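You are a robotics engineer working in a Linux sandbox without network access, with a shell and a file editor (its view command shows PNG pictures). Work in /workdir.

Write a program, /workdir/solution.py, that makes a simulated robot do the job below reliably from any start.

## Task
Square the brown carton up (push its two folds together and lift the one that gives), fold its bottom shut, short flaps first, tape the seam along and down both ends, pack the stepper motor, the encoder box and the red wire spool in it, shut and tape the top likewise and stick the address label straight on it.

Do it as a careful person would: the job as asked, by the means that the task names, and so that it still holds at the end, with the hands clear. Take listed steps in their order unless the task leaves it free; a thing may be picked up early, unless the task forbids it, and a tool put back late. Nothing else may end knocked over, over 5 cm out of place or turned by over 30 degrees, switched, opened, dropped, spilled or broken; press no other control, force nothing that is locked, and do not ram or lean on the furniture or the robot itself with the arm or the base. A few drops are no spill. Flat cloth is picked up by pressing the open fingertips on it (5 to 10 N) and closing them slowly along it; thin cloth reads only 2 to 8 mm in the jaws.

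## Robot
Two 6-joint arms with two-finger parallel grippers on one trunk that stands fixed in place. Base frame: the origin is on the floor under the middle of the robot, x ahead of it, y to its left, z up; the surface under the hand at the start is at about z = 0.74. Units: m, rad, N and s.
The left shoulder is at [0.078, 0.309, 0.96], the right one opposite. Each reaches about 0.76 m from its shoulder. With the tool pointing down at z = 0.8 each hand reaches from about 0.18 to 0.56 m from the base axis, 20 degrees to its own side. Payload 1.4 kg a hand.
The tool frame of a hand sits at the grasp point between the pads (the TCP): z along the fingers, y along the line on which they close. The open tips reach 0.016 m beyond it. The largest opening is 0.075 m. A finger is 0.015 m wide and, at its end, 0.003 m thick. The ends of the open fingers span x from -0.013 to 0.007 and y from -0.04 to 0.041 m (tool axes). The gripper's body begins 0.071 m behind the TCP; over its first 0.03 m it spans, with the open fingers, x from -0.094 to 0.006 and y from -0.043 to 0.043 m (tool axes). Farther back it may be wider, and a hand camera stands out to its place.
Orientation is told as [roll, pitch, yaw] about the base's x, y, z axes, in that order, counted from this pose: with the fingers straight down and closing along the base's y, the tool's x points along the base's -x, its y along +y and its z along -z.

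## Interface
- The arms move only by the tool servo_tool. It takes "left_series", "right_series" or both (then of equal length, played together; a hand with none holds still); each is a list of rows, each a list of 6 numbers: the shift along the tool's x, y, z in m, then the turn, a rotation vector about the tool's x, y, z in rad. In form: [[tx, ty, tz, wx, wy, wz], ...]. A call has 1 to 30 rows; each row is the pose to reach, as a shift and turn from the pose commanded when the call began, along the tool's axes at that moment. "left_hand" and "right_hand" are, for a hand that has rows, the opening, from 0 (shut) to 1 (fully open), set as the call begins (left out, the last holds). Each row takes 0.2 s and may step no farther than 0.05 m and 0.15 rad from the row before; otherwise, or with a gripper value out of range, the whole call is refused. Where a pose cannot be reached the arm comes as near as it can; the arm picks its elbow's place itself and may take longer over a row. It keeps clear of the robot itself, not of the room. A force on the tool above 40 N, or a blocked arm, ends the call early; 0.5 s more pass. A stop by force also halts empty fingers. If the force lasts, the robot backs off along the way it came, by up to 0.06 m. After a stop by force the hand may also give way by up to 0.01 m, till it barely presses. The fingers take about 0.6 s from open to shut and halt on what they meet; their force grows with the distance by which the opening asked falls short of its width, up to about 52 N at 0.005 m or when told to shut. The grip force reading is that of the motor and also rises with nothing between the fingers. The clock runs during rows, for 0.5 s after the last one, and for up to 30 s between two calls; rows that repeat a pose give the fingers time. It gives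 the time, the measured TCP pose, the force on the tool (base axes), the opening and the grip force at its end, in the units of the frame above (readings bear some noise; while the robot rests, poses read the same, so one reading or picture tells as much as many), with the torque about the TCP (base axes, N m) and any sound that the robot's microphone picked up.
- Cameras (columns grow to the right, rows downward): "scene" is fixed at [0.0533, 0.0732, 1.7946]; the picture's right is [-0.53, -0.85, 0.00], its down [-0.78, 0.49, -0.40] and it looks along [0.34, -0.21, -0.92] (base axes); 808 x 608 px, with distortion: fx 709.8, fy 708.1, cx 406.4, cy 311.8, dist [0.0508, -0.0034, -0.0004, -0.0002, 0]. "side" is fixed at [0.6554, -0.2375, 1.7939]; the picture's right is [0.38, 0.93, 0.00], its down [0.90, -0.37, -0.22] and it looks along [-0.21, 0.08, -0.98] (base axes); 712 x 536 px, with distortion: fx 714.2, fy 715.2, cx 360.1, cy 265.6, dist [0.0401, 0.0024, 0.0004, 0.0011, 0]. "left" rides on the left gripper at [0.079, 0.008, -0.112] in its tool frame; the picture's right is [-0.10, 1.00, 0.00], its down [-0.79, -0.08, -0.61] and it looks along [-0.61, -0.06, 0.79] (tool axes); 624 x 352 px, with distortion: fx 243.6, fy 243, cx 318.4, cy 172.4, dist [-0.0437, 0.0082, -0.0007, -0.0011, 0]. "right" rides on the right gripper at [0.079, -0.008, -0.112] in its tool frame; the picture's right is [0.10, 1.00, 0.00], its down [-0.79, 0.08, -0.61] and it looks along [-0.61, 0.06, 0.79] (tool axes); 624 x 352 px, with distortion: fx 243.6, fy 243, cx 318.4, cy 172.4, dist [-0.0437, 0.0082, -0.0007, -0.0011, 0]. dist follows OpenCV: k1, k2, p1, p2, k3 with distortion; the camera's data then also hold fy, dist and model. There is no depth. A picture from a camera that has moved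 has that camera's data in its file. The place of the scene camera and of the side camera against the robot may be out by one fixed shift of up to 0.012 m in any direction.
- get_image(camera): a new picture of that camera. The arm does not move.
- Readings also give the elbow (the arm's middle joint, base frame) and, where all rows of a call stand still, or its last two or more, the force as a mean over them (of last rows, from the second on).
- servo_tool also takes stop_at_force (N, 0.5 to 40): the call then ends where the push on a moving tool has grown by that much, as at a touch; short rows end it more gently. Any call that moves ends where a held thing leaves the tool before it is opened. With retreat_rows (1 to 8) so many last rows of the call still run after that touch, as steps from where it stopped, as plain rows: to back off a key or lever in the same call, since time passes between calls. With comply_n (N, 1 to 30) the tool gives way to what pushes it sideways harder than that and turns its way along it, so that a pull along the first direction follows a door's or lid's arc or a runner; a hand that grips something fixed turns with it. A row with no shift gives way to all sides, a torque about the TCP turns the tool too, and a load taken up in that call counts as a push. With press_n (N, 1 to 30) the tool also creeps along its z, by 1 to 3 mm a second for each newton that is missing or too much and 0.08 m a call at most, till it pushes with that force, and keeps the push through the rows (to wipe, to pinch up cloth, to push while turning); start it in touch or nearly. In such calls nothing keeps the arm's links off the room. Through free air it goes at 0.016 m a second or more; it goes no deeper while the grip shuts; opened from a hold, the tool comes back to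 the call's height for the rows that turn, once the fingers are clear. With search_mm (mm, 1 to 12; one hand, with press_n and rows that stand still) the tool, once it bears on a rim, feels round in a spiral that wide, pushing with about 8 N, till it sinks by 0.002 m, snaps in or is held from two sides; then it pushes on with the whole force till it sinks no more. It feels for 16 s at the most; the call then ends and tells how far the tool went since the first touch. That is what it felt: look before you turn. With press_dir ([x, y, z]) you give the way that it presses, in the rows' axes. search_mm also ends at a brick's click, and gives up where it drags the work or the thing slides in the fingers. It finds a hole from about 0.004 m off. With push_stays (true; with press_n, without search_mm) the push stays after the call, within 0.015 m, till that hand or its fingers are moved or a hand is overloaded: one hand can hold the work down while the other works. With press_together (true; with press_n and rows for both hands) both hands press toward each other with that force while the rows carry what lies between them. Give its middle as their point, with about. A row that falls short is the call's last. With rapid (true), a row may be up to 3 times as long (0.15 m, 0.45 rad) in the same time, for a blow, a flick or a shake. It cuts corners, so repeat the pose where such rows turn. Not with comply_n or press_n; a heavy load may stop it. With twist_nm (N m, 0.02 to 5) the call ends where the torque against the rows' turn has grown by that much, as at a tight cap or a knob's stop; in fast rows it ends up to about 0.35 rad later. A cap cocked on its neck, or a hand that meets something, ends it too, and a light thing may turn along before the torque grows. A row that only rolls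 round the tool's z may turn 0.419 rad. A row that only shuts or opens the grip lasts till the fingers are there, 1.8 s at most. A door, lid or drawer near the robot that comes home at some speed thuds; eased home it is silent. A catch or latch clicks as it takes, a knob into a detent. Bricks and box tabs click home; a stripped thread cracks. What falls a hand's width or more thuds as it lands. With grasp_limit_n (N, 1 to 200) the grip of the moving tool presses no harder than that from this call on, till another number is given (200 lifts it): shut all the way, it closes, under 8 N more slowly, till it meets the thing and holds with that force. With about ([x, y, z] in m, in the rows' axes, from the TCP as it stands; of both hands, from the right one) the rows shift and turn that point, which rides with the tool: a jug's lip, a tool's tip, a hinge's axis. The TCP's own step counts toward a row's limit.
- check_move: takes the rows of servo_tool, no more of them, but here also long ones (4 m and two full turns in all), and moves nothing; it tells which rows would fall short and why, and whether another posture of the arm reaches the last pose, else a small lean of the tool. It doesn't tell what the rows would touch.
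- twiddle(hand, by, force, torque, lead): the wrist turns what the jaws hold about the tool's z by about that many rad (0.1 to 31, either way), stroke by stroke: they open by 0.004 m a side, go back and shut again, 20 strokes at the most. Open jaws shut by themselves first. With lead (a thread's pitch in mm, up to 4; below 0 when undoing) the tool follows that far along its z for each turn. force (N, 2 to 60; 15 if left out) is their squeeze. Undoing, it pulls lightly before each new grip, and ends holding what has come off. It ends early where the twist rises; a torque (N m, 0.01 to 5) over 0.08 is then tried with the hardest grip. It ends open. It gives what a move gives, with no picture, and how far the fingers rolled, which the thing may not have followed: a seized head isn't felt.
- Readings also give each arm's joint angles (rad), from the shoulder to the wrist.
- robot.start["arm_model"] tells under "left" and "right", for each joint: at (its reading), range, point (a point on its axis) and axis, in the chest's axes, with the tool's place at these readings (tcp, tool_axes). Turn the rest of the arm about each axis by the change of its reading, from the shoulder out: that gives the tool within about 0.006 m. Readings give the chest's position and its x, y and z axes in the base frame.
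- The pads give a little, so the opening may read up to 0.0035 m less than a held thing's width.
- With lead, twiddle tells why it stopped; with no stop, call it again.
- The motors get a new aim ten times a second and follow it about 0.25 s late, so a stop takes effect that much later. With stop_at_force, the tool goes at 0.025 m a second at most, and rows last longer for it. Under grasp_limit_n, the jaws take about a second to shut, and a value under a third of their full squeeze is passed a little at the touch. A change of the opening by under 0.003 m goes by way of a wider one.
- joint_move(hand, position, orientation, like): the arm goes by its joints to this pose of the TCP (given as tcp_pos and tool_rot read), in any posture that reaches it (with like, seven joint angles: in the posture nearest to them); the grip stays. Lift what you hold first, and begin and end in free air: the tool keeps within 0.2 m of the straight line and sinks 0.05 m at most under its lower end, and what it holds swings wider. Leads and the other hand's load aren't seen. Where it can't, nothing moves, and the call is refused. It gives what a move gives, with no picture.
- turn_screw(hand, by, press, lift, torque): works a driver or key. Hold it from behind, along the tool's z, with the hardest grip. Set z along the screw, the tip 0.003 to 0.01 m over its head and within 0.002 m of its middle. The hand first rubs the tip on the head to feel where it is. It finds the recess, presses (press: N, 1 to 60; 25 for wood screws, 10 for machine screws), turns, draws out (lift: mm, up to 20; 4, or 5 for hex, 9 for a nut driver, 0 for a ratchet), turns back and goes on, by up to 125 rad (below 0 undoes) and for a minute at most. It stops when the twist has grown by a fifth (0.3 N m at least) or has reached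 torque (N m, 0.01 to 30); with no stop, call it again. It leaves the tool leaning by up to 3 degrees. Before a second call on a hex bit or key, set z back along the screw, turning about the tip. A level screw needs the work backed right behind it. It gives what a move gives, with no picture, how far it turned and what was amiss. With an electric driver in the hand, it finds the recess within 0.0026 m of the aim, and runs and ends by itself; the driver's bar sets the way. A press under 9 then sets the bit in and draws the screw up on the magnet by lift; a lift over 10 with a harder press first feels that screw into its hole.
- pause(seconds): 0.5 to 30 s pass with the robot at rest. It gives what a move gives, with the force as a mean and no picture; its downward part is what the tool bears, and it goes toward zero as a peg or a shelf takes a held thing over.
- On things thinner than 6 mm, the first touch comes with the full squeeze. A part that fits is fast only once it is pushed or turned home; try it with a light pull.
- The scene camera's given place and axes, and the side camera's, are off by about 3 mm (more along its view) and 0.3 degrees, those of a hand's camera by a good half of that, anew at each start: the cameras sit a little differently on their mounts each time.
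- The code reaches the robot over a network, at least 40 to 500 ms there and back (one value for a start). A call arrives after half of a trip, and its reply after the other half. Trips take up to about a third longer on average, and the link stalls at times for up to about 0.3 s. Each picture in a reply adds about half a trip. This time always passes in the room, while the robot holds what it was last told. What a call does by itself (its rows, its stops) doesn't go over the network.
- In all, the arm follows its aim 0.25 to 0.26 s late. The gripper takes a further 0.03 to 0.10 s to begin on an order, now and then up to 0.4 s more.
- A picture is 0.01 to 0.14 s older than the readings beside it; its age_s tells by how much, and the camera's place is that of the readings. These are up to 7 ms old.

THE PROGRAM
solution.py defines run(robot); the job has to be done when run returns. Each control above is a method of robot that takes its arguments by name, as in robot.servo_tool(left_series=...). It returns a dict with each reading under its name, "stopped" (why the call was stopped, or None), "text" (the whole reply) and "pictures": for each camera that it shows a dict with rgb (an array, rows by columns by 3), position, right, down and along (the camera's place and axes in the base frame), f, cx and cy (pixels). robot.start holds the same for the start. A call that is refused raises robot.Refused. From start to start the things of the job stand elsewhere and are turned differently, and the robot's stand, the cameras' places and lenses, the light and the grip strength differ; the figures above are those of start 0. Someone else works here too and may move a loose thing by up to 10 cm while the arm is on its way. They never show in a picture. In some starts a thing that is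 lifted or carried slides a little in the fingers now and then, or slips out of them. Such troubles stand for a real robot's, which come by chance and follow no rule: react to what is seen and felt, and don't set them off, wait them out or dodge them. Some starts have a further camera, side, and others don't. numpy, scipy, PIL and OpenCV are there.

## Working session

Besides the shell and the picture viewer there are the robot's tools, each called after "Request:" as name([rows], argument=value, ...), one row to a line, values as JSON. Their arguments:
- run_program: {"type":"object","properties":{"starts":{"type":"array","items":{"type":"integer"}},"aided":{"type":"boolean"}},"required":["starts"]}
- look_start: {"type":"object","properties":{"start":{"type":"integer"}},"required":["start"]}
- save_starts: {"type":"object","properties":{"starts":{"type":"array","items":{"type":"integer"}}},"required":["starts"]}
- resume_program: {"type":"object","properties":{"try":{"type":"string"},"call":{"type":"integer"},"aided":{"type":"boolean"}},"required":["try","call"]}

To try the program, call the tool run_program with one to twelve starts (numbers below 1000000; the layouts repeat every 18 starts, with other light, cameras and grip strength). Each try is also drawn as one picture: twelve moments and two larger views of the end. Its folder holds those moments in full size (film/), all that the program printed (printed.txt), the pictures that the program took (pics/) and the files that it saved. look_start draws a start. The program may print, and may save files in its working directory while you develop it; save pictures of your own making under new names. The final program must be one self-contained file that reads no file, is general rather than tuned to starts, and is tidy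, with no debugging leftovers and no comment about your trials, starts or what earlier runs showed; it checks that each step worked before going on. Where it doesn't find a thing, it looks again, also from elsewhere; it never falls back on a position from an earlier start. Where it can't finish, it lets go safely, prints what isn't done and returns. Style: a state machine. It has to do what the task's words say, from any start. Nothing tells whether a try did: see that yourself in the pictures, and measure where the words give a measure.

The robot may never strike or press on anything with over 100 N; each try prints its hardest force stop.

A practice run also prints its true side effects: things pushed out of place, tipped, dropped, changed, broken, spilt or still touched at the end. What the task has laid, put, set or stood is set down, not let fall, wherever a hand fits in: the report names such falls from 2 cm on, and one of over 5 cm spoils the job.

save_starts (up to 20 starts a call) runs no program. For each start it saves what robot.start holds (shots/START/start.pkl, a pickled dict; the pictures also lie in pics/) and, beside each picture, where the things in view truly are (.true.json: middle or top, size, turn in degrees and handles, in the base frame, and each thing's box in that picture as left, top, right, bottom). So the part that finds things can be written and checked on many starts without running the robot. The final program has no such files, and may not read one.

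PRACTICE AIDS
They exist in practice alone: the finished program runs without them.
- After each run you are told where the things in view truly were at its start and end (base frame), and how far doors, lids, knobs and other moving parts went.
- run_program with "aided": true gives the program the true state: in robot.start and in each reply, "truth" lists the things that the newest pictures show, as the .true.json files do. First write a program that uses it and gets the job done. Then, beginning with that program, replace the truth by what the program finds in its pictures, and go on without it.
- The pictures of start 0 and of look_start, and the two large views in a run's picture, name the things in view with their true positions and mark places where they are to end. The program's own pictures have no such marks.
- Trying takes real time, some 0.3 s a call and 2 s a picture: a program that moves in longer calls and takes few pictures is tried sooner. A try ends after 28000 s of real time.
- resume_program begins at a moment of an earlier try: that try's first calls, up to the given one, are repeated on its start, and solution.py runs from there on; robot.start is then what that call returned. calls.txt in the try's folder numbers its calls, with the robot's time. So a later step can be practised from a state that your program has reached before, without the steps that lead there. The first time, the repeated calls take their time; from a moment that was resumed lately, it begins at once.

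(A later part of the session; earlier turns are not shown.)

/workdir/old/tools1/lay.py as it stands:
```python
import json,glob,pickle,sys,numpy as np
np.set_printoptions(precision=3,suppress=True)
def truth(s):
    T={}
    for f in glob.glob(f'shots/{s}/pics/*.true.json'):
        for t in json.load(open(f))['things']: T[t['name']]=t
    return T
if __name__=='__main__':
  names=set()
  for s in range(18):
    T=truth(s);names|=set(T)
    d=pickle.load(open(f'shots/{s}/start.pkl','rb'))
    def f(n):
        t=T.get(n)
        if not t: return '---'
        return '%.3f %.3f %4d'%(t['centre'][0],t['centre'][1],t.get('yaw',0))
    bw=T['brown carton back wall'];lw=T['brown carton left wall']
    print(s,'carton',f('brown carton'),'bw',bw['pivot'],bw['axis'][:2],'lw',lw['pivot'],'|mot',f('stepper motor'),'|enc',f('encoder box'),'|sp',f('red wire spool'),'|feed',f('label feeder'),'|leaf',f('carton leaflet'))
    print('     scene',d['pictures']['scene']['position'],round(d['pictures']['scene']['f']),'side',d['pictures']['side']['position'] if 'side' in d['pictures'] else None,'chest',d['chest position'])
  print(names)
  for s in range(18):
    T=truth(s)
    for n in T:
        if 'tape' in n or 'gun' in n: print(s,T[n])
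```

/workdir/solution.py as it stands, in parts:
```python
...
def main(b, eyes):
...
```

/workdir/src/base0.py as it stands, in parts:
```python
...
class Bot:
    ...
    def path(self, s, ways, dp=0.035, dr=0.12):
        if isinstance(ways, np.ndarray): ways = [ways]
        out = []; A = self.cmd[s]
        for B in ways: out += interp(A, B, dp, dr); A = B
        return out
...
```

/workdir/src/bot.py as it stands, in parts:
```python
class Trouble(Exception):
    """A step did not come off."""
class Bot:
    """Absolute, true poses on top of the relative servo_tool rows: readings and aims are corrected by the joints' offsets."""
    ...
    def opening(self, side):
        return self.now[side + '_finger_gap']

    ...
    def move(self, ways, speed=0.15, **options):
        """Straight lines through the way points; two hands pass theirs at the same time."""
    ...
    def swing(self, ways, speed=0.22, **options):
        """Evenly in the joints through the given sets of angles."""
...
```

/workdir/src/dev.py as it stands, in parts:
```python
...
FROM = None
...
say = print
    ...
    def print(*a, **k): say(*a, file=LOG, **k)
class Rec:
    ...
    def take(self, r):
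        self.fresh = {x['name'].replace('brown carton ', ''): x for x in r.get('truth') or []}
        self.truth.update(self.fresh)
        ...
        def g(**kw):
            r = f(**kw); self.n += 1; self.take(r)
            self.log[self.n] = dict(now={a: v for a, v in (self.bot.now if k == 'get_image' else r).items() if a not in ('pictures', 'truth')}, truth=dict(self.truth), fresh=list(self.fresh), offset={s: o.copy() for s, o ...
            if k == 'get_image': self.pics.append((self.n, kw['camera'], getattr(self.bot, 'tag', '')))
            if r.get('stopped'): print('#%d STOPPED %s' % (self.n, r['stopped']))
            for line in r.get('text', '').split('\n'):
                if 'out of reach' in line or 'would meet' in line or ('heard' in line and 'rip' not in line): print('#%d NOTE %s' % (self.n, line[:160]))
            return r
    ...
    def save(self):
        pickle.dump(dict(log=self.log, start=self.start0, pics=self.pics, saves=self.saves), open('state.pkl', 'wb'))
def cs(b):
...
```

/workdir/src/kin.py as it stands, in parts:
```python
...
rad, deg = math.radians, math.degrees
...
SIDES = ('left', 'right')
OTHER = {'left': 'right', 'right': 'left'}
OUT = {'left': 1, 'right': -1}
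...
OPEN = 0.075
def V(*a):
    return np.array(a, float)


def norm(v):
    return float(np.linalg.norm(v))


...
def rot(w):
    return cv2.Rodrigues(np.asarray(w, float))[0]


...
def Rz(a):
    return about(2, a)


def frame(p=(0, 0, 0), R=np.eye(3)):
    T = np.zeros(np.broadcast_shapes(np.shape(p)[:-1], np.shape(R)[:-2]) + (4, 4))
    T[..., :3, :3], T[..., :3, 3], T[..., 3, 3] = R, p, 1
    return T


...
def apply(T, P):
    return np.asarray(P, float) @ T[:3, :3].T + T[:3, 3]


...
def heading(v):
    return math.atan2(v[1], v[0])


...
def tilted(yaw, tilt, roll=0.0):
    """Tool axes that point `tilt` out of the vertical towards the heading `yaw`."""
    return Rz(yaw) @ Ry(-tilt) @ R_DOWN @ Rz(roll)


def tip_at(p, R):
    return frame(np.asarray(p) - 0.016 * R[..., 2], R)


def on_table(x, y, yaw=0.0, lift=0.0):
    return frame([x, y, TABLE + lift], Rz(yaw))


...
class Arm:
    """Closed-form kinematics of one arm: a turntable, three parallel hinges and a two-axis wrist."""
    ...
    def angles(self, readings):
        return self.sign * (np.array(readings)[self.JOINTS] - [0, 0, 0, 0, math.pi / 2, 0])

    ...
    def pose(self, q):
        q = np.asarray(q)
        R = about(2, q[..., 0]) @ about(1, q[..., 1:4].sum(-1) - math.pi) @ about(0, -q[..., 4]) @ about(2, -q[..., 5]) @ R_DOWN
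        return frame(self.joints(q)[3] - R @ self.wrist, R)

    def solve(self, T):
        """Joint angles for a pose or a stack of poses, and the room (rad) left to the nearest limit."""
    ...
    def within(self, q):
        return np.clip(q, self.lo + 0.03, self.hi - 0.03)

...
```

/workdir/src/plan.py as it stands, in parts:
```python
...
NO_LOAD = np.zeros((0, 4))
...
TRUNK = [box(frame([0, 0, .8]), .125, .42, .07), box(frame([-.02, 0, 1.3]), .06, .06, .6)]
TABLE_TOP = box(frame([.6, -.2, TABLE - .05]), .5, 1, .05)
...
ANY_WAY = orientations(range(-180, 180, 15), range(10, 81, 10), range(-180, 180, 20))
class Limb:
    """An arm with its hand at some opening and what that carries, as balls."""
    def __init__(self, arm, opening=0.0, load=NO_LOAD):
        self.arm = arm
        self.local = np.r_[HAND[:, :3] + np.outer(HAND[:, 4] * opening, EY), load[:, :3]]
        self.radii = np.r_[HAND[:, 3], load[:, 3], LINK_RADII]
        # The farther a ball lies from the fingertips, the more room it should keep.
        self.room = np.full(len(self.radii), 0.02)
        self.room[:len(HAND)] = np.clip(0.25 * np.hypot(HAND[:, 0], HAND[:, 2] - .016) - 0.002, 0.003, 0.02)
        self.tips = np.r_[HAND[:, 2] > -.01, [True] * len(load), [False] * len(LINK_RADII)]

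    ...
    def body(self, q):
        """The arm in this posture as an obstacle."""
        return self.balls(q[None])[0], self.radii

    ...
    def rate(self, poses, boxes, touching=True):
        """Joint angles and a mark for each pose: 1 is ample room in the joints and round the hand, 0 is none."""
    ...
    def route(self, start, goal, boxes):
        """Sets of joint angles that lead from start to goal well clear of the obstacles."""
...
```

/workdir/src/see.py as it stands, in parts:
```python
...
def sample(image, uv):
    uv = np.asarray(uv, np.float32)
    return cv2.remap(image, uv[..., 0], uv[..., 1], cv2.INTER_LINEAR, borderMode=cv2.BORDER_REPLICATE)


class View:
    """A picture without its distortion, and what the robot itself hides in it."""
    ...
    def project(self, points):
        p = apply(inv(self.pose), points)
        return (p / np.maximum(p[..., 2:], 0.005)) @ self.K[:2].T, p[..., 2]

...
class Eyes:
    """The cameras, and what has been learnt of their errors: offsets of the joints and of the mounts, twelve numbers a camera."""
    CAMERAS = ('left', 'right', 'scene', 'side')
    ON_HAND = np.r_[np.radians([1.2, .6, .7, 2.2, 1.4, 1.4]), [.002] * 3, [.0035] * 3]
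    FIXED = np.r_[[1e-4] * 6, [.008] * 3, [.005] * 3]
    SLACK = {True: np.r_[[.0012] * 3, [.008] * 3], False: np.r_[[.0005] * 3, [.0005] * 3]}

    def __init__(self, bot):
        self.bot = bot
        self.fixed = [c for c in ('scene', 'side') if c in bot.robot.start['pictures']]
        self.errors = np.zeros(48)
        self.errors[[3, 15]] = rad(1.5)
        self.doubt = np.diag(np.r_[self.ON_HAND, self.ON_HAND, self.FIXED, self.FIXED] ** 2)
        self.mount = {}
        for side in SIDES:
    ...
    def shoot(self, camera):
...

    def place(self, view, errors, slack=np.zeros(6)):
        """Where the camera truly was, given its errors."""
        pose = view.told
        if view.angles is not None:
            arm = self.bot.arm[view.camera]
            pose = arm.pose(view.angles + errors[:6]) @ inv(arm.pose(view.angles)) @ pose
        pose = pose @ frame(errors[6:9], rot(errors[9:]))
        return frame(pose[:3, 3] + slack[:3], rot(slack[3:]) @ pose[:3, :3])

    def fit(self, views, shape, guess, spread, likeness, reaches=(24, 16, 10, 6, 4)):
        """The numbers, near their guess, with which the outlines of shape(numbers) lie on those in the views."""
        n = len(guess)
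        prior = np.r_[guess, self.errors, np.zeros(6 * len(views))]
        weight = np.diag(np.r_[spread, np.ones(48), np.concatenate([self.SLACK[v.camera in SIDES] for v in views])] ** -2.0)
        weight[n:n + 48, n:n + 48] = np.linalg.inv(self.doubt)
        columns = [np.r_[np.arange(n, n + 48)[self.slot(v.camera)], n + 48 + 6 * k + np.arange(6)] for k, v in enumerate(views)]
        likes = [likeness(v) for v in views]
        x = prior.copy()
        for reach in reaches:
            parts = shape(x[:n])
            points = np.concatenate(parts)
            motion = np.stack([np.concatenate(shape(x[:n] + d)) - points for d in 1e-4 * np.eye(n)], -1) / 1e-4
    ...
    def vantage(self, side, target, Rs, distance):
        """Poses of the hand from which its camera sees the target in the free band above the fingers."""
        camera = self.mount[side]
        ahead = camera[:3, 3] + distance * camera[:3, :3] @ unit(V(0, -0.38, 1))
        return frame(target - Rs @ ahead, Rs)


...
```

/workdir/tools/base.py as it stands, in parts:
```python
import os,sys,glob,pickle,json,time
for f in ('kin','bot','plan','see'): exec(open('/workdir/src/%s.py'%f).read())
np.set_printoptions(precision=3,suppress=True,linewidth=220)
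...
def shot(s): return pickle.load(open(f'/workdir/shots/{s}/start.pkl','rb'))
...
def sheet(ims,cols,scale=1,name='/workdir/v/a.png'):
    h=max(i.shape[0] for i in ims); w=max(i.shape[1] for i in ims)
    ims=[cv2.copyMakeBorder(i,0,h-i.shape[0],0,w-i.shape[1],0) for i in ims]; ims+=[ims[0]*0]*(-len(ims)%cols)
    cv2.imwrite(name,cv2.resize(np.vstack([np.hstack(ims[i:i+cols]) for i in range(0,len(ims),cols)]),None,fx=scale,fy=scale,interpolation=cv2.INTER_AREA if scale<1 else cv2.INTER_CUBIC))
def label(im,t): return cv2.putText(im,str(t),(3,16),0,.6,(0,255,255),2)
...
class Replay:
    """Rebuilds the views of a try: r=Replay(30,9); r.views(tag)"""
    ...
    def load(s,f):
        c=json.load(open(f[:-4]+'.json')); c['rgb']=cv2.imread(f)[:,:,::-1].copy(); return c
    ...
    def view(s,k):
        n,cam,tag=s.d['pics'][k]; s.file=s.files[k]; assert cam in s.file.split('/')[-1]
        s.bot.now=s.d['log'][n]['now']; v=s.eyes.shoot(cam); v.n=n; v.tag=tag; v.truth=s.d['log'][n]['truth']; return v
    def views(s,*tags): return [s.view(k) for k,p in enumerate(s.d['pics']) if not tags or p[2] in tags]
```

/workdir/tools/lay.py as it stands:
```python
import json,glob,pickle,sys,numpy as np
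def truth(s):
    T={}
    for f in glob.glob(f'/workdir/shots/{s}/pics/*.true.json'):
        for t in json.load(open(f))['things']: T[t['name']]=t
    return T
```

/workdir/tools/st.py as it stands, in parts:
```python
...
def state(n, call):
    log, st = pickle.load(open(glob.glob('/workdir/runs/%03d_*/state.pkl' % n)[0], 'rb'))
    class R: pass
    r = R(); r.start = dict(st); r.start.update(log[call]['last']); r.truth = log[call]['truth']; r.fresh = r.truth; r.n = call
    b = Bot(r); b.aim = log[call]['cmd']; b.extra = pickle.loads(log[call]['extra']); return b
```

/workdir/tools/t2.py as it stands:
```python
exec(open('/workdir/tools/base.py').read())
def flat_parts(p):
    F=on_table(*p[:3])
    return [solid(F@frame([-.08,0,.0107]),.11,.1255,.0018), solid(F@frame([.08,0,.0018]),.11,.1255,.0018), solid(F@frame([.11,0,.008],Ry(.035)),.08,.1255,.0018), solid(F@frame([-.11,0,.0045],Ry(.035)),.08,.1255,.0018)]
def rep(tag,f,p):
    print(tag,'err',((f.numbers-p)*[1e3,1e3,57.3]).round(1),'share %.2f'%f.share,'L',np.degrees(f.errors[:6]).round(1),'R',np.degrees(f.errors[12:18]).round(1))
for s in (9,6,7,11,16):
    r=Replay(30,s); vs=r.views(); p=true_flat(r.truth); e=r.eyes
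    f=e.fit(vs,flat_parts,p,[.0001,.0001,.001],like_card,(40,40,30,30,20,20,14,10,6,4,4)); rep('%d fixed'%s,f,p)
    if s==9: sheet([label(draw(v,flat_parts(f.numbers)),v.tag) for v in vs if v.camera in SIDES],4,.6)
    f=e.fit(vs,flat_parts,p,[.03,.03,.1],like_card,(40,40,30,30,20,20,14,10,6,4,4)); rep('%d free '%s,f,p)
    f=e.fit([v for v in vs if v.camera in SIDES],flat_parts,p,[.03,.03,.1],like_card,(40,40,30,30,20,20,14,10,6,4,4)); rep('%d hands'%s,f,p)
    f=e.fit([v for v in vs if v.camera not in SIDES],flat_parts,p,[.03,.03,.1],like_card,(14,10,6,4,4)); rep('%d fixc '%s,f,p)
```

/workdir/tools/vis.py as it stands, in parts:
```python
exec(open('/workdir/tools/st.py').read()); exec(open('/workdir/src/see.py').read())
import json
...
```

```bash
cd /workdir; cat tools/cal3.py tools/cal4.py tools/cal5.py tools/cal6.py; ls runs | tail -12; ls /workdir/v /workdir/tools
```

```text
exec(open('/workdir/tools/vis.py').read())
D=[o for o in pickle.load(open('v/cal.pkl','rb')) if o['share']>.6]
sp=V(.008,.008,.008,.07,.07,.07); P=np.diag(1/sp**2)
def jac(arm,q):
    T=arm.pose(q); return np.array([np.r_[arm.pose(q+d)[:3,3]-T[:3,3],rotvec(arm.pose(q+d)[:3,:3]@T[:3,:3].T)] for d in 1e-5*np.eye(6)]).T/1e-5
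def grav(arm,q):
    def U(q):
        j=arm.joints(q); T=arm.pose(q)
        return 9.81*(1.2*(j[0][2]+j[1][2])/2+1.2*(j[1][2]+j[2][2])/2+.5*j[2][2]+.4*j[3][2]+.7*apply(T,[-.035,0,-.09])[2])
    return -V(*[U(q+d)-U(q) for d in 1e-5*np.eye(6)])/1e-5
for model in ('off','off+flex','off+sign','off+flex+sign','off+flex+sign+sin'):
  print(model)
  for st in sorted(set(o['start'] for o in D)):
    for side in SIDES:
        O=[o for o in D if o['start']==st and o['side']==side]; arm=Arm(O[0]['st'],side); As=[]
        for o in O:
            J=jac(arm,o['q']); tau=grav(arm,o['q']); R=o['H'][:3,:3]
            cols=[J*rad(1.5)]
            if 'flex' in model: cols.append(J*tau*V(0,.004,.004,.02,.02,.02))
            if 'sign' in model: cols.append(J*np.tanh(tau/.1)*rad(1))
            if 'sin' in model: cols+= [J*np.sin(o['q'])*rad(.5),J*np.cos(o['q'])*rad(.5)]
            c=o['K'][:3,3]; 
            cols.append(np.r_[R*.0017,np.zeros((3,3))]); cols.append(np.r_[np.array([np.cross(R[:,i],-R@c) for i in range(3)]).T,R]*rad(.2))
            As.append(np.hstack(cols))
        n=As[0].shape[1]; noise=np.diag(V(.0005,.0005,.0005,.002,.002,.002)**2)
        Ws=[];bs=[]
        for o in O:
            I=o['I']; b=(I+P)@o['x']-P@o['g']; M=np.linalg.inv(np.eye(6)+I@noise); Ws.append(M@I); bs.append(M@b)
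        def solve(skip=None):
            N=np.eye(n)+sum(A.T@W@A for k,(A,W) in enumerate(zip(As,Ws)) if k!=skip); return np.linalg.solve(N,sum(A.T@b for k,(A,b) in enumerate(zip(As,bs)) if k!=skip))
        p=solve(); res=[]
        for k,o in enumerate(O):
            pr=As[k]@solve(k); x=np.linalg.solve(Ws[k]+P*4,bs[k]+4*P@pr); res.append(x-pr)
        res=np.array(res); tips=np.array([A@p for A in As])[:,:3]*1e3
        print('  ',st[-2:],side[0],len(O),'loo mm %.1f deg %.2f'%(np.sqrt((res[:,:3]**2).sum(1).mean())*1e3,deg(np.sqrt((res[:,3:]**2).sum(1).mean()))),'off',(p[:6]*1.5).round(1),p[6:12].round(1) if model!='off' else '',p[12:18].round(1) if model=='off+flex+sign' else '','tip rms %.1f'%np.sqrt((tips**2).sum(1).mean()))
exec(open('/workdir/tools/cal3.py').read().split('for model in')[0])
D=pickle.load(open('v/cal.pkl','rb')); ims=[]
for d in sorted(set(o['start'] for o in D)):
    log,st=pickle.load(open(d+'/state.pkl','rb')); T=log[max(log)]['truth']
    bw,lw=T['back wall'],T['left wall']; u=unit((np.array(bw['pivot'])-lw['pivot'])*[1,1,0]); C=np.array(bw['pivot'])-.19*u
    F=frame([C[0],C[1],.74],Rz(heading(-u)))
    parts=[solid(F@frame([-.08,0,.0107]),.11,.1255,.0018),solid(F@frame([.08,0,.0018]),.11,.1255,.0018),solid(F@frame([.11,0,.008],Ry(.035)),.08,.1255,.0018),solid(F@frame([-.11,0,.0045],Ry(.035)),.08,.1255,.0018)]
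    for side in SIDES:
        O=[o for o in D if o['start']==d and o['side']==side]
        O=[o for k,o in enumerate(O) if k==0 or abs(o['q']-O[k-1]['q']).max()>.05]
        arm=Arm(st,side); views=[]
        for o in O:
            v=View(load(o['f'])); v.hide([apply(o['H'],p) for p in own_hand(.075)]); views.append(v)
        Q=np.array([o['q'] for o in O]); Ks=np.array([inv(arm.pose(o['q']))@o['H']@o['K'] for o in O]); tau=np.array([grav(arm,q) for q in Q]); n=len(O)
        def scene(x): return parts,arm.pose(Q+x[:6]+(x[12:].reshape(n,6) if len(x)>12 else 0))@Ks@frame(x[6:9],rot(x[9:12]))
        g=np.zeros(12); g[3]=rad(2.5); sp=np.r_[np.radians([.7,.5,.7,2.5,1.5,1.5]),[.0017]*3,[.003]*3]
        x,share,I=fit(views,scene,g,sp,like_card,(36,30,24,16,10,8))
        x0=x.copy()
        x,share2,I=fit(views,scene,np.r_[x,np.zeros(6*n)],np.r_[sp,np.tile(np.radians([.15,.15,.2,1,1,1]),n)],like_card,(12,8,6,4,4))
        print(d[-2:],side,np.degrees(x0[:6]).round(1),np.degrees(x[:6]).round(1),(x[6:9]*1e3).round(1),np.degrees(x[9:12]).round(2),'%.2f %.2f'%(share,share2))
        if d[-1] in '95':
          for o,e,t in zip(O,x[12:].reshape(n,6),tau):
            tip=Rz(-o['q'][0])@(arm.pose(o['q']+x[:6]+e)[:3,3]-arm.pose(o['q'])[:3,3])
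            print('   q',np.degrees(o['q']).round().astype(int),'e',np.degrees(e+x[:6]).round(1),'tau',t[1:].round(1),'dir',np.sign(o['q']-o['qb']).astype(int),'tip',(tip*1e3).round().astype(int))
        if d[-1]=='9': ims+=[draw(v,parts) for v in views[:6]]
sheet(ims,3,.8)
exec(open('/workdir/tools/cal3.py').read().split('for model in')[0])
D=pickle.load(open('v/cal.pkl','rb')); ims=[]
for d in sorted(set(o['start'] for o in D))[2:]:
    log,st=pickle.load(open(d+'/state.pkl','rb')); T=log[max(log)]['truth']
    bw,lw=T['back wall'],T['left wall']; u=unit((np.array(bw['pivot'])-lw['pivot'])*[1,1,0]); C=np.array(bw['pivot'])-.19*u
    F=frame([C[0],C[1],.74],Rz(heading(-u)))
    parts=[solid(F@frame([-.08,0,.0107]),.11,.1255,.0018),solid(F@frame([.08,0,.0018]),.11,.1255,.0018),solid(F@frame([.11,0,.008],Ry(.035)),.08,.1255,.0018),solid(F@frame([-.11,0,.0045],Ry(.035)),.08,.1255,.0018)]
    for o in D:
        if o['start']!=d: continue
        H,K,q=o['H'],o['K'],o['q']
        v=View(load(o['f'])); v.hide([apply(H,p) for p in own_hand(.075)])
        scene=lambda x:(parts,[frame(H[:3,3]+x[:3],rot(x[3:])@H[:3,:3])@K])
        sp=V(.1,.1,.1,.3,.3,.3); x=o['x']
        for _ in range(2): x,share,I=fit([v],scene,x,sp,like_card,(16,10,6,4,4))
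        sd=np.sqrt(np.diag(np.linalg.inv(I)))*sp; Rq=Rz(-q[0])
        if share>.75: print(o['side'][0],np.degrees(q).round().astype(int),(Rq@x[:3]*1e3).round().astype(int),np.degrees(Rq@x[3:]).round(1),'%.2f'%share,(sd[:3]*1e3).round().astype(int), 'w', (x[:3]*1e3).round().astype(int))
        if o['side']=='right': ims.append(label(draw(v,parts),'%.2f'%share))
sheet(ims[:6],3,.8)
exec(open('/workdir/tools/vis.py').read())
ims=[]
for s in (9,5,13,0,1,2):
    st=pickle.load(open(f'shots/{s}/start.pkl','rb'))
    for cam in ('scene','side'):
        if cam not in st['pictures']: continue
        v=View(st['pictures'][cam])
        for side in SIDES:
            H=frame(st[side+'_tcp_pos'],Rotation.from_euler('xyz',st[side+'_tool_rot']).as_matrix()@R_DOWN)
            uv=v.project(H[:3,3][None])[0][0]
            if not(20<uv[0]<v.rgb.shape[1]-20 and 20<uv[1]<v.rgb.shape[0]-20): continue
            im=cv2.resize(v.rgb[:,:,::-1],None,fx=2,fy=2,interpolation=cv2.INTER_CUBIC); im=np.clip(255*(im/255.)**.55,0,255).astype(np.uint8).copy()
            for p in own_hand(.075)[:2]:
                h=v.hull(apply(H,p))[1]; cv2.polylines(im,[np.round((h*2+.5)).astype(np.int32)],True,(0,255,0))
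            c=v.project(apply(H,[[.085,-.008 if side=='right' else .008,-.117]]))[0][0]; cv2.circle(im,tuple(int(a) for a in c*2),3,(0,0,255))
            im=cv2.copyMakeBorder(im,200,200,200,200,0); x,y=(uv*2+200).astype(int); ims.append(label(im[y-160:y+160,x-160:x+160].copy(),f'{s} {cam} {side}'))
sheet(ims[:12],4,1.1)
029_start16
029_start3
029_start4
029_start6
029_start7
029_start8
029_start9
030_start11
030_start16
030_start6
030_start7
030_start9
/workdir/tools:
base.py
cal1.py
cal2.py
cal3.py
cal4.py
cal5.py
cal6.py
cam.py
fitbox.py
k.py
lay.py
maps.py
mont.py
off.py
orth.py
ov.py
s1.py
s2.py
s3.py
s4.py
sim.py
st.py
t1.py
t2.py
vis.py

/workdir/v:
a.png
b.png
cal.pkl
```

```bash
cd /workdir; cat > tools/t3.py <<'EOF'
exec(open('/workdir/tools/base.py').read())
sys.path.insert(0,'tools'); from lay import truth
ims=[]; names=set()
X,Y=np.meshgrid(np.arange(.95,.1,-.003),np.arange(.4,-.85,-.003),indexing='ij'); P=np.dstack([X,Y,0*X+.745])
for s in range(18):
    st=shot(s); v=View('side',st['pictures']['side']); uv=v.project(P)[0]
    im=sample(v.rgb,uv)[:,:,::-1].copy(); ims.append(label(im,s)); names|=set(truth(s))
print(names); sheet(ims,4,1.1)
EOF
python3 tools/t3.py
```

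```text
{'brown carton inside', 'label feeder', 'red tape gun', 'brown carton back bottom flap', 'brown carton left top flap', 'carton leaflet', 'address label', 'brown carton right bottom flap', 'brown carton left bottom flap', 'brown carton right top flap', 'brown carton back top flap', 'brown carton left wall', 'encoder box', 'red wire spool', 'stepper motor', 'brown carton right wall', 'brown carton back wall', 'brown carton', 'brown carton front top flap', 'brown carton front bottom flap'}
```

View /workdir/v/a.png

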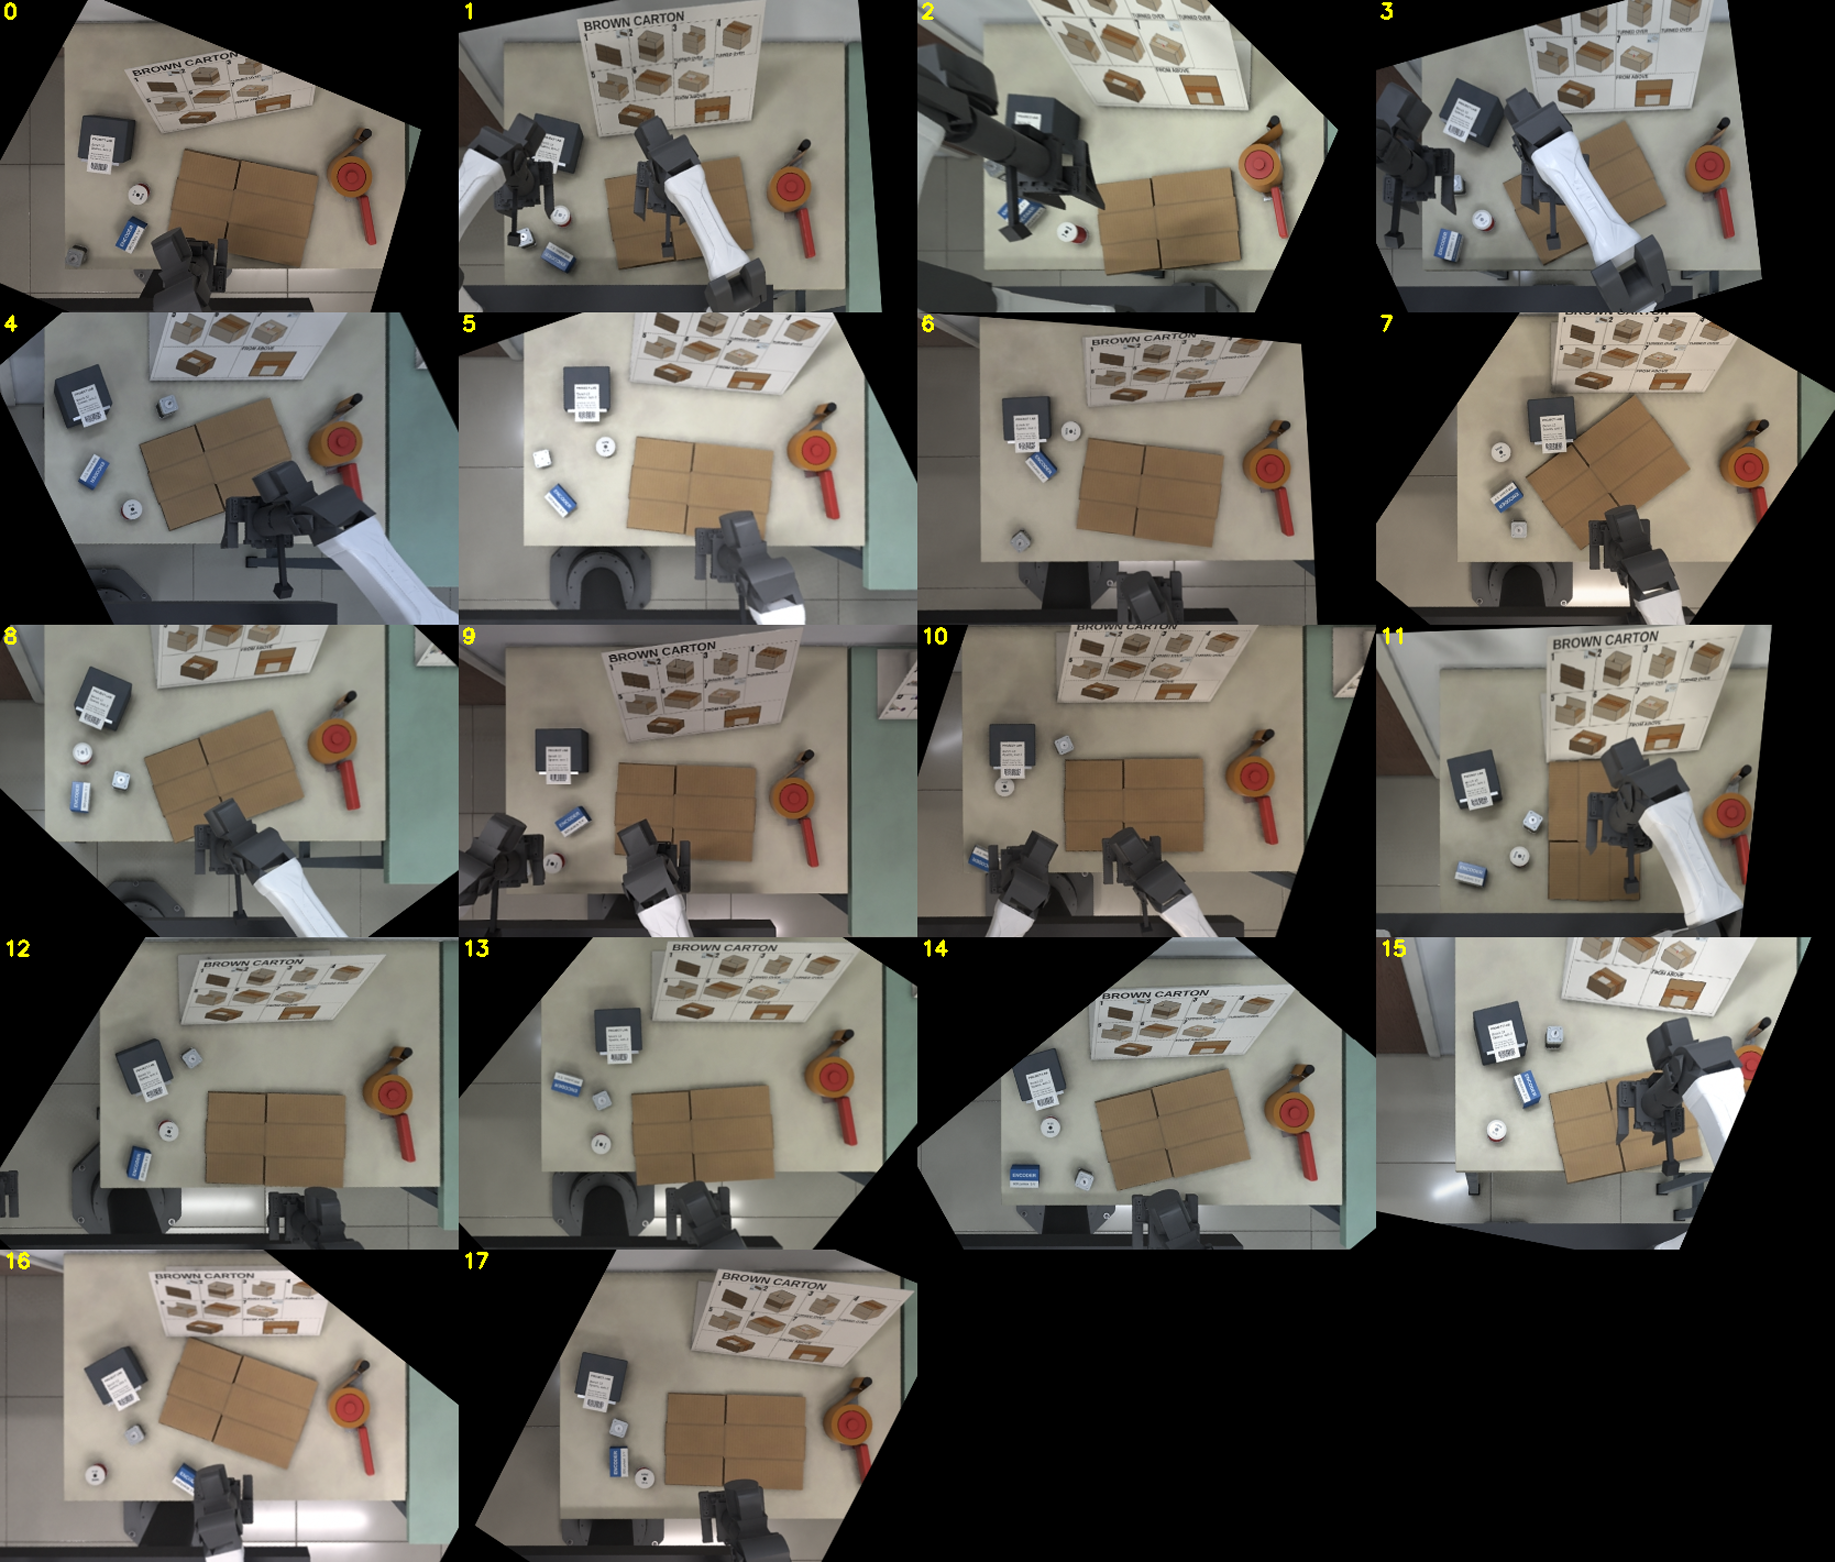

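```bash
cd /workdir
python3 - <<'EOF'
import sys; sys.path.insert(0,'tools')
from lay import truth
for s in (13,):
    T=truth(s)
    for k in ('label feeder','address label','stepper motor','encoder box','red wire spool','carton leaflet','red tape gun','brown carton left top flap','brown carton inside'): print({a:b for a,b in T[k].items() if a!='box'})
for s in range(18):
    T=truth(s); print(s,T['address label'].get('centre'),T['address label'].get('yaw'),T['label feeder'].get('centre'),T['label feeder'].get('yaw'))
EOF
python3 - <<'EOF'
exec(open('/workdir/tools/base.py').read())
r=Replay(30,9); vs=r.views()
a=vs[4].rgb[60:290,0:200,::-1]; b=vs[9].rgb[60:220,230:390,::-1]; c=vs[6].rgb[290:390,280:420,::-1]
sheet([cv2.resize(x,None,fx=k,fy=k,interpolation=cv2.INTER_CUBIC) for x,k in ((a,2.5),(b,3.5),(c,4))],3)
EOF
```

```text
Traceback (most recent call last):
  File "<stdin>", line 5, in <module>
KeyError: 'label feeder'
```

View /workdir/v/a.png

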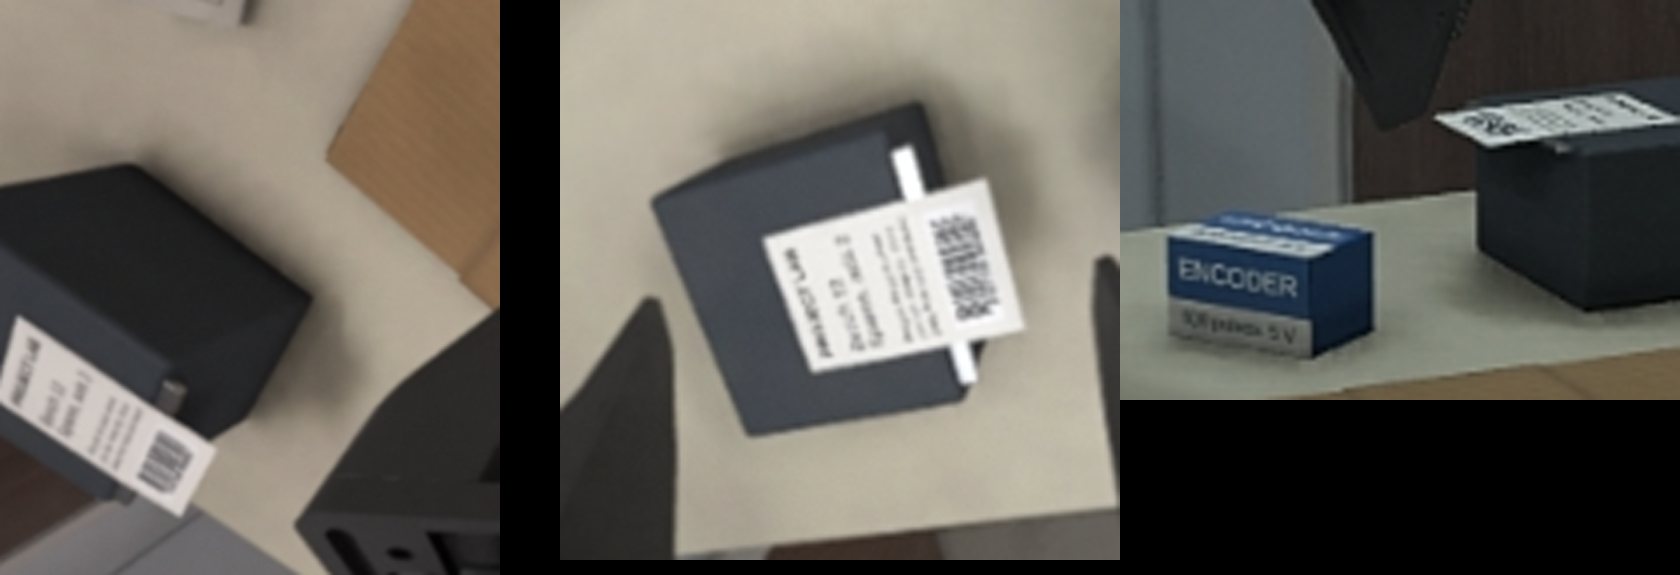

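```bash
cd /workdir; python3 - <<'EOF'
import sys; sys.path.insert(0,'tools')
from lay import truth
import glob
def TT(s):
    T={}
    for d in glob.glob('shots/*'):
        n=int(d.split('/')[1])
        if n%18==s: T.update(truth(n))
    return T
T=TT(9)
for k in ('label feeder','address label','stepper motor','encoder box','red wire spool','carton leaflet','red tape gun','brown carton left top flap','brown carton inside'): print({a:b for a,b in T.get(k,{}).items() if a!='box'})
for s in range(18):
    T=TT(s); g=lambda k,a:T.get(k,{}).get(a)
    print(s,g('address label','centre'),g('address label','yaw'),g('label feeder','centre'),g('label feeder','yaw'),[k[:3] for k in ('stepper motor','encoder box','red wire spool','carton leaflet','red tape gun') if k not in T])
EOF
```

```text
{}
{'name': 'address label', 'centre': [0.563, 0.11, 0.815], 'size': [0.062, 0.095, 0.0], 'yaw': -90.0, 'tilt': 0, 'foot_top_z': [0.814, 0.816]}
{'name': 'stepper motor', 'centre': [0.292, 0.22, 0.77], 'size': [0.042, 0.042, 0.06], 'yaw': 103.0, 'tilt': 0, 'foot_top_z': [0.74, 0.8]}
{'name': 'encoder box', 'centre': [0.417, 0.087, 0.762], 'size': [0.075, 0.048, 0.045], 'yaw': -56.0, 'tilt': 0, 'foot_top_z': [0.74, 0.785]}
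{'name': 'red wire spool', 'centre': [0.306, 0.139, 0.759], 'size': [0.052, 0.052, 0.038], 'yaw': -20.0, 'tilt': 0, 'foot_top_z': [0.74, 0.778]}
{}
{}
{'name': 'brown carton left top flap', 'centre': [0.528, -0.106, 0.748], 'handles': [[0.56, -0.108, 0.748]], 'moves': 'turns', 'axis': [0.05, 1.0, -0.03], 'pivot': [0.488, -0.104, 0.748], 'now': 0.0, 'shut_open': [90.0, 0.0]}
{'name': 'brown carton inside', 'top': [0.405, -0.13, 0.823], 'size': [0.208, 0.148], 'yaw': -93.0}
0 [0.541, 0.103, 0.815] -97.0 [0.576, 0.099, 0.777] -97.0 []
1 [0.51, 0.14, 0.815] -104.0 [0.545, 0.131, 0.777] -104.0 ['car', 'red']
2 [0.55, 0.029, 0.815] -95.0 None None ['car', 'red']
3 [0.588, 0.142, 0.815] -115.0 None None ['car', 'red']
4 [0.664, 0.167, 0.815] -70.0 None None ['car', 'red']
5 [0.7, 0.055, 0.815] -89.0 None None ['car', 'red']
6 [0.625, 0.092, 0.815] -88.0 None None ['car', 'red']
7 [0.615, -0.08, 0.815] -86.0 None None ['car', 'red']
8 [0.703, 0.131, 0.815] -113.0 None None ['car', 'red']
9 [0.563, 0.11, 0.815] -90.0 None None ['car', 'red']
10 [0.576, 0.145, 0.815] -90.0 None None ['car', 'red']
11 [0.483, 0.118, 0.815] -77.0 None None ['car']
12 [0.569, 0.0, 0.815] -69.0 None None ['car', 'red']
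13 [0.663, -0.031, 0.815] -88.0 None None ['car', 'red']
14 [0.542, 0.061, 0.815] -74.0 None None ['car', 'red']
15 [0.631, 0.049, 0.815] -76.0 None None ['car', 'red']
16 [0.58, 0.056, 0.815] -61.0 [0.611, 0.073, 0.777] -61.0 ['car']
17 [0.565, 0.02, 0.815] -101.0 None None ['car', 'red']
```

```bash
cd /workdir; python3 - <<'EOF'
import re
s=open('src/see.py').read()
s=s.replace("    SLACK = {True: np.r_[[.0012] * 3, [.008] * 3], False: np.r_[[.0005] * 3, [.0005] * 3]}\n","    SLACK = np.radians([.15, .2, .25, .7, .7, .7])\n")
s=s.replace("""    def place(self, view, errors, slack=np.zeros(6)):
        \"\"\"Where the camera truly was, given its errors.\"\"\"""","""    def place(self, view, errors, slack=0):
        \"\"\"Where the camera truly was, given its errors and the play of the joints in that posture.\"\"\"""")
s=s.replace("arm.pose(view.angles + errors[:6]) @ inv","arm.pose(view.angles + errors[:6] + slack) @ inv")
s=s.replace("""        pose = pose @ frame(errors[6:9], rot(errors[9:]))
        return frame(pose[:3, 3] + slack[:3], rot(slack[3:]) @ pose[:3, :3])
""","""        return pose @ frame(errors[6:9], rot(errors[9:]))
""")
s=s.replace("np.concatenate([self.SLACK[v.camera in SIDES] for v in views])","np.tile(self.SLACK, len(views))")
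open('src/see.py','w').write(s)
EOF
python3 tools/t2.py 2>&1 | grep -v fixc
cat > src/job.py <<'EOF'


class Job:
    """The state machine: each state is a method that does one step, checks it and names the next state."""

    def __init__(self, robot):
        self.bot = Bot(robot)
        self.eyes = Eyes(self.bot)
        self.things = {}
        self.loads = {s: NO_LOAD for s in SIDES}

    def limb(self, side, opening=None):
        return Limb(self.bot.arm[side], self.bot.opening(side) if opening is None else opening, self.loads[side])

    def obstacles(self, side=None, but=()):
        """All that is in the way of one arm, or of both."""
        boxes = TRUNK + [TABLE_TOP] + [b for name, parts in self.things.items() if name not in but for b in parts]
        return boxes + ([self.limb(OTHER[side]).body(self.bot.angles(OTHER[side]))] if side else [])

    def travel(self, side, goal, opening=None, but=(), speed=0.22):
        """Through free air to a pose."""
        bot = self.bot
        q, room = bot.arm[side].solve(goal)
        if room < -0.1:
            raise Trouble('a pose is out of reach')
        limb = self.limb(side, max(bot.opening(side), opening or 0))
        way = limb.route(bot.angles(side), bot.arm[side].within(q), self.obstacles(side, but))
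        bot.swing({side: way}, speed, grips=None if opening is None else {side: opening})

    def park(self, *sides):
        for side in sides:
            self.travel(side, tip_at(V(.27, .5 * OUT[side], .98), tilted(rad(25) * OUT[side], rad(25))))

    def look(self, side, target, distances, wrist=None, steep=2.0):
        """A picture of the target by this hand's camera, from above and without much of a move."""
        bot = self.bot
        poses = np.concatenate([self.eyes.vantage(side, target, ANY_WAY, d) for d in distances])
        ray = target - (poses @ self.eyes.mount[side])[:, :3, 3]
        slope = np.arccos(-ray[:, 2] / np.linalg.norm(ray, axis=1))
        poses, slope = poses[slope < 1.1], slope[slope < 1.1]
        q, mark = self.limb(side, OPEN).rate(poses, self.obstacles(side), False)
        far = 0.1 * ((q - bot.angles(side)) ** 2).sum(1) if wrist is None else ((q[:, 3:] - np.radians(wrist)) ** 2).sum(1)
        self.travel(side, poses[np.argmin(6 * (1 - mark) ** 2 + steep * slope ** 2 + far)], OPEN)
        return self.eyes.shoot(side)
EOF
cat >> src/dev.py <<'EOF'
def layout(n):
    import json
    T = {}
    for f in glob.glob('/workdir/shots/*/pics/*.true.json'):
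        if int(f.split('/')[3]) % 18 == n % 18: T.update({t['name']: t for t in json.load(open(f))['things']})
    return T
X0 = [.22, .17, .22, .22, .32, .32, .27, .27, .37, .22, .27, .17, .27, .32, .22, .32, .27, .22]
GY = [-.561, -.511, -.561, -.511, -.511, -.561, -.561, -.611, -.511, -.511, -.511, -.561, -.661, -.611, -.611, -.611, -.561, -.661]
def true_pose(t): return on_table(*t['centre'][:2], rad(t['yaw']))
def harness(robot, cls, main):
    rec = Rec(robot); t0 = time.time(); now = robot.start
    if FROM:
        old = pickle.load(open(glob.glob('/workdir/runs/%03d_start*/state.pkl' % FROM[0])[0], 'rb'))
        rec.start = dict(old['start'], pictures=old['pictures']); rec.n = FROM[1]; rec.saves = [s for s in old['saves'] if s[0] <= FROM[1]]
        rec.truth = dict(old['log'][FROM[1]]['truth']); rec.take(now)
    rec.start0 = {k: v for k, v in rec.start.items() if k != 'pictures'}; rec.pictures = rec.start['pictures']
    job = cls(rec); rec.bot = b = job.bot
    def mark(tag):
        rec.saves.append((rec.n, tag, pickle.dumps(({k: v for k, v in job.__dict__.items() if k not in ('bot', 'eyes', 'mark')}, b.offset, b.sent, b.now if 'pictures' not in b.now else {k: v for k, v in b.now.items() if k != 'pictures'}, job.eyes.errors, job.eyes.doubt))))
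        print('== #%d t=%.0f %s' % (rec.n, b.now['t'], tag)); rec.save()
    job.mark = mark
    if FROM:
        s = [s for s in rec.saves if s[0] == FROM[1]][0]; d, b.offset, b.sent, b.now, job.eyes.errors, job.eyes.doubt = pickle.loads(s[2]); job.__dict__.update(d); rec.saves = [x for x in rec.saves if x[0] < FROM[1]]
    try: main(job)
    except Exception: print(traceback.format_exc()); say('FAILED')
    finally: mark('end'); print('real %.0f s, sim %.0f' % (time.time() - t0, b.now['t']))
EOF
sed -i 's/pickle.dump(dict(log=self.log, start=self.start0, pics/pickle.dump(dict(log=self.log, start=self.start0, pictures=self.pictures, pics/' src/dev.py
cat > mk.sh <<'EOF'
#!/bin/bash
cd /workdir; cat src/kin.py src/bot.py src/plan.py src/see.py src/job.py src/dev.py "$@" > solution.py; python3 -m py_compile solution.py && echo built
EOF
sed -i "s/for f in ('kin','bot','plan','see')/for f in ('kin','bot','plan','see','job')/" tools/base.py
cat > tools/t4.py <<'EOF'
exec(open('/workdir/tools/base.py').read())
arm=Arm(shot(0),'left'); limb=Limb(arm,.03)
for s in range(18):
    L=true_pose(layout(s)['address label'])@frame([0,0,.075],Rz(-math.pi/2))
    out=[]
    for tilt in (90,80,70,60):
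        Rs=np.array([tilted(heading(-L[:3,0])+rad(a),rad(tilt),rad(r)) for a in (-90,-60,-30,0,30,60,90) for r in (90,-90)])
        q,m=limb.rate(frame(apply(L,[.04,0,0]),Rs),TRUNK+[TABLE_TOP])
        out.append(''.join('%d'%min(9,max(0,x*10)) if x>0 else '.' for x in m))
    print(s,L[:2,3],'%d'%deg(heading(-L[:3,0])),*out)
print(np.degrees(arm.lo),np.degrees(arm.hi),arm.drop)
EOF
python3 tools/t4.py
```

```text
9 fixed err [-0. -0.  0.] share 0.74 L [ 0.3  0.9  0.6  2.3 -1.3 -1.5] R [-0.   0.7  0.   1.2 -0.5 -0.4]
9 free  err [-12.1  -1.8  -0.1] share 0.85 L [-0.3  0.6  0.5  3.4 -0.7 -1.9] R [-0.4  0.4  0.4  2.5 -1.  -0.5]
9 hands err [-15.4  -2.7  -0.4] share 0.84 L [-0.6  0.6  0.5  3.6 -0.7 -1.8] R [-0.7  0.4  0.5  2.9 -1.1 -0.5]
6 fixed err [ 0. -0.  0.] share 0.82 L [ 1.4 -0.7 -0.9 -0.3  4.  -2.9] R [ 0.5  0.  -0.2  0.6  1.4 -0.9]
6 free  err [ 7.8  4.5 -0.4] share 0.79 L [ 1.9  0.  -0.7 -1.3  3.2 -2.5] R [ 0.8  0.3 -0.2 -0.7  1.2 -0.1]
6 hands err [ 5.  -2.3 -1.5] share 0.80 L [ 1.5  0.1 -0.7 -1.8  3.4 -1.8] R [-0.   0.2 -0.2  0.1  1.3 -0. ]
7 fixed err [-0.  0.  0.] share 0.74 L [ 0.3 -0.1 -0.3  1.4  0.7 -0.4] R [ 1.1  0.3 -0.1  0.6  0.1 -0.2]
7 free  err [-3.8  6.5  0.3] share 0.80 L [ 0.4 -0.3 -0.3  2.   0.8 -0.8] R [ 1.4  0.2 -0.2  0.7  0.  -0.2]
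7 hands err [-6.3  2.5 -0.5] share 0.80 L [ 0.1 -0.2 -0.2  1.8  0.8 -0.3] R [ 0.9  0.1 -0.2  1.1 -0.   0. ]
11 fixed err [-0.  0.  0.] share 0.79 L [ 0.5  0.1  0.1  0.5  0.5 -0.6] R [-0.2 -0.1 -0.   0.2 -1.1  2.2]
11 free  err [-1.8  6.1  0.2] share 0.84 L [ 0.5 -0.2 -0.   1.5  0.1 -0.7] R [ 0.2 -0.2 -0.1  0.5 -1.6  2.2]
11 hands err [-1.9  5.4 -0.1] share 0.82 L [ 0.4 -0.2  0.   1.3  0.1 -0.5] R [ 0.1 -0.1 -0.2  0.5 -1.7  2.3]
16 fixed err [-0.  0. -0.] share 0.86 L [ 0.2  0.2 -0.3  0.5  0.2  0.2] R [ 0.1  0.2 -0.2  2.2  0.5 -1.3]
16 free  err [-7.5  1.  -0.5] share 0.90 L [-0.3 -0.2 -0.1  1.3  0.2  0.1] R [-0.1 -0.  -0.2  2.8 -0.2 -1. ]
16 hands err [-8.6 -0.6 -1. ] share 0.90 L [-0.4 -0.2 -0.1  1.2  0.2  0.3] R [-0.3 -0.  -0.1  2.9 -0.3 -0.8]Traceback (most recent call last):
  File "/workdir/tools/t4.py", line 8, in <module>
    q,m=limb.rate(frame(apply(L,[.04,0,0]),Rs),TRUNK+[TABLE_TOP])
        ~~~~~~~~~^^^^^^^^^^^^^^^^^^^^^^^^^^^^^^^^^^^^^^^^^^^^^^^^
  File "<string>", line 75, in rate
TypeError: ufunc 'invert' not supported for the input types, and the inputs could not be safely coerced to any supported types according to the casting rule ''safe''
```

```bash
cd /workdir; sed -i 's/self.tips = np.r_\[HAND\[:, 2\] > -.01, \[True\] \* len(load), \[False\] \* len(LINK_RADII)\]/self.tips = np.r_[HAND[:, 2] > -.01, np.ones(len(load)), 0 * LINK_RADII] > 0/' src/plan.py; python3 tools/t4.py
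```

```text
0 [0.541 0.103] -6 ...1....2..... .269.12.96.... .90989989.0... .9.999999.9...
1 [0.51 0.14] -14 ...0.......... ...8.1..8.4... ...94953949... .5.95975909...
2 [0.55  0.029] -5 32.2..0.70.... .569239390.... .96999999..... .92999979.....
3 [0.588 0.142] -24 ..0..3....7... ...479037193.. ...93999999... ...9.999999...
4 [0.664 0.167] 20 7817219234.... 29999999...... .9999996...... .9799992......
5 [0.7   0.055] 1 4.998998.9.... ..999999.4.... ..599999...... ..199998......
6 [0.625 0.092] 2 3208.04.94.... .499799893.... ..5999999..... ..1999989.....
7 [ 0.615 -0.08 ] 3 9.799799.1.... 64999999...... ..999994...... ..99999.......
8 [0.703 0.131] -23 ..2.89589579.. ....99999995.. ....4999994... ....099999....
9 [0.563 0.11 ] 0 00.1....6..... .459.27092.... .94999999..... .90999989.....
10 [0.576 0.145] 0 ...2....5..... .379.35.95.... .91999999..... .9.999999.....
11 [0.483 0.118] 13 .............. 19....9.4..... .92951929..... .949749.9.....
12 [0.569 0.   ] 21 08.04.95...... 99799892...... 6999999....... 2999979.......
13 [ 0.663 -0.031] 2 9.999999.7.... 1.999999...... ..999997...... ..699994......
14 [0.542 0.061] 16 .4....5....... 79055097...... 0999999....... .999999.......
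15 [0.631 0.049] 14 69164194.1.... 59999999...... .9999993...... .999999.......
16 [0.58  0.056] 29 .5..4.74...... 8966979....... 7999999....... 3999969.......
17 [0.565 0.02 ] -10 ...7..0.90.... ..99479495.... ..3999999..... ...999999.....
[-173.  -88.    2.  -88.  -88. -118.] [148. 118. 156.  88.  88. 118.] 0.07399707547069624
```

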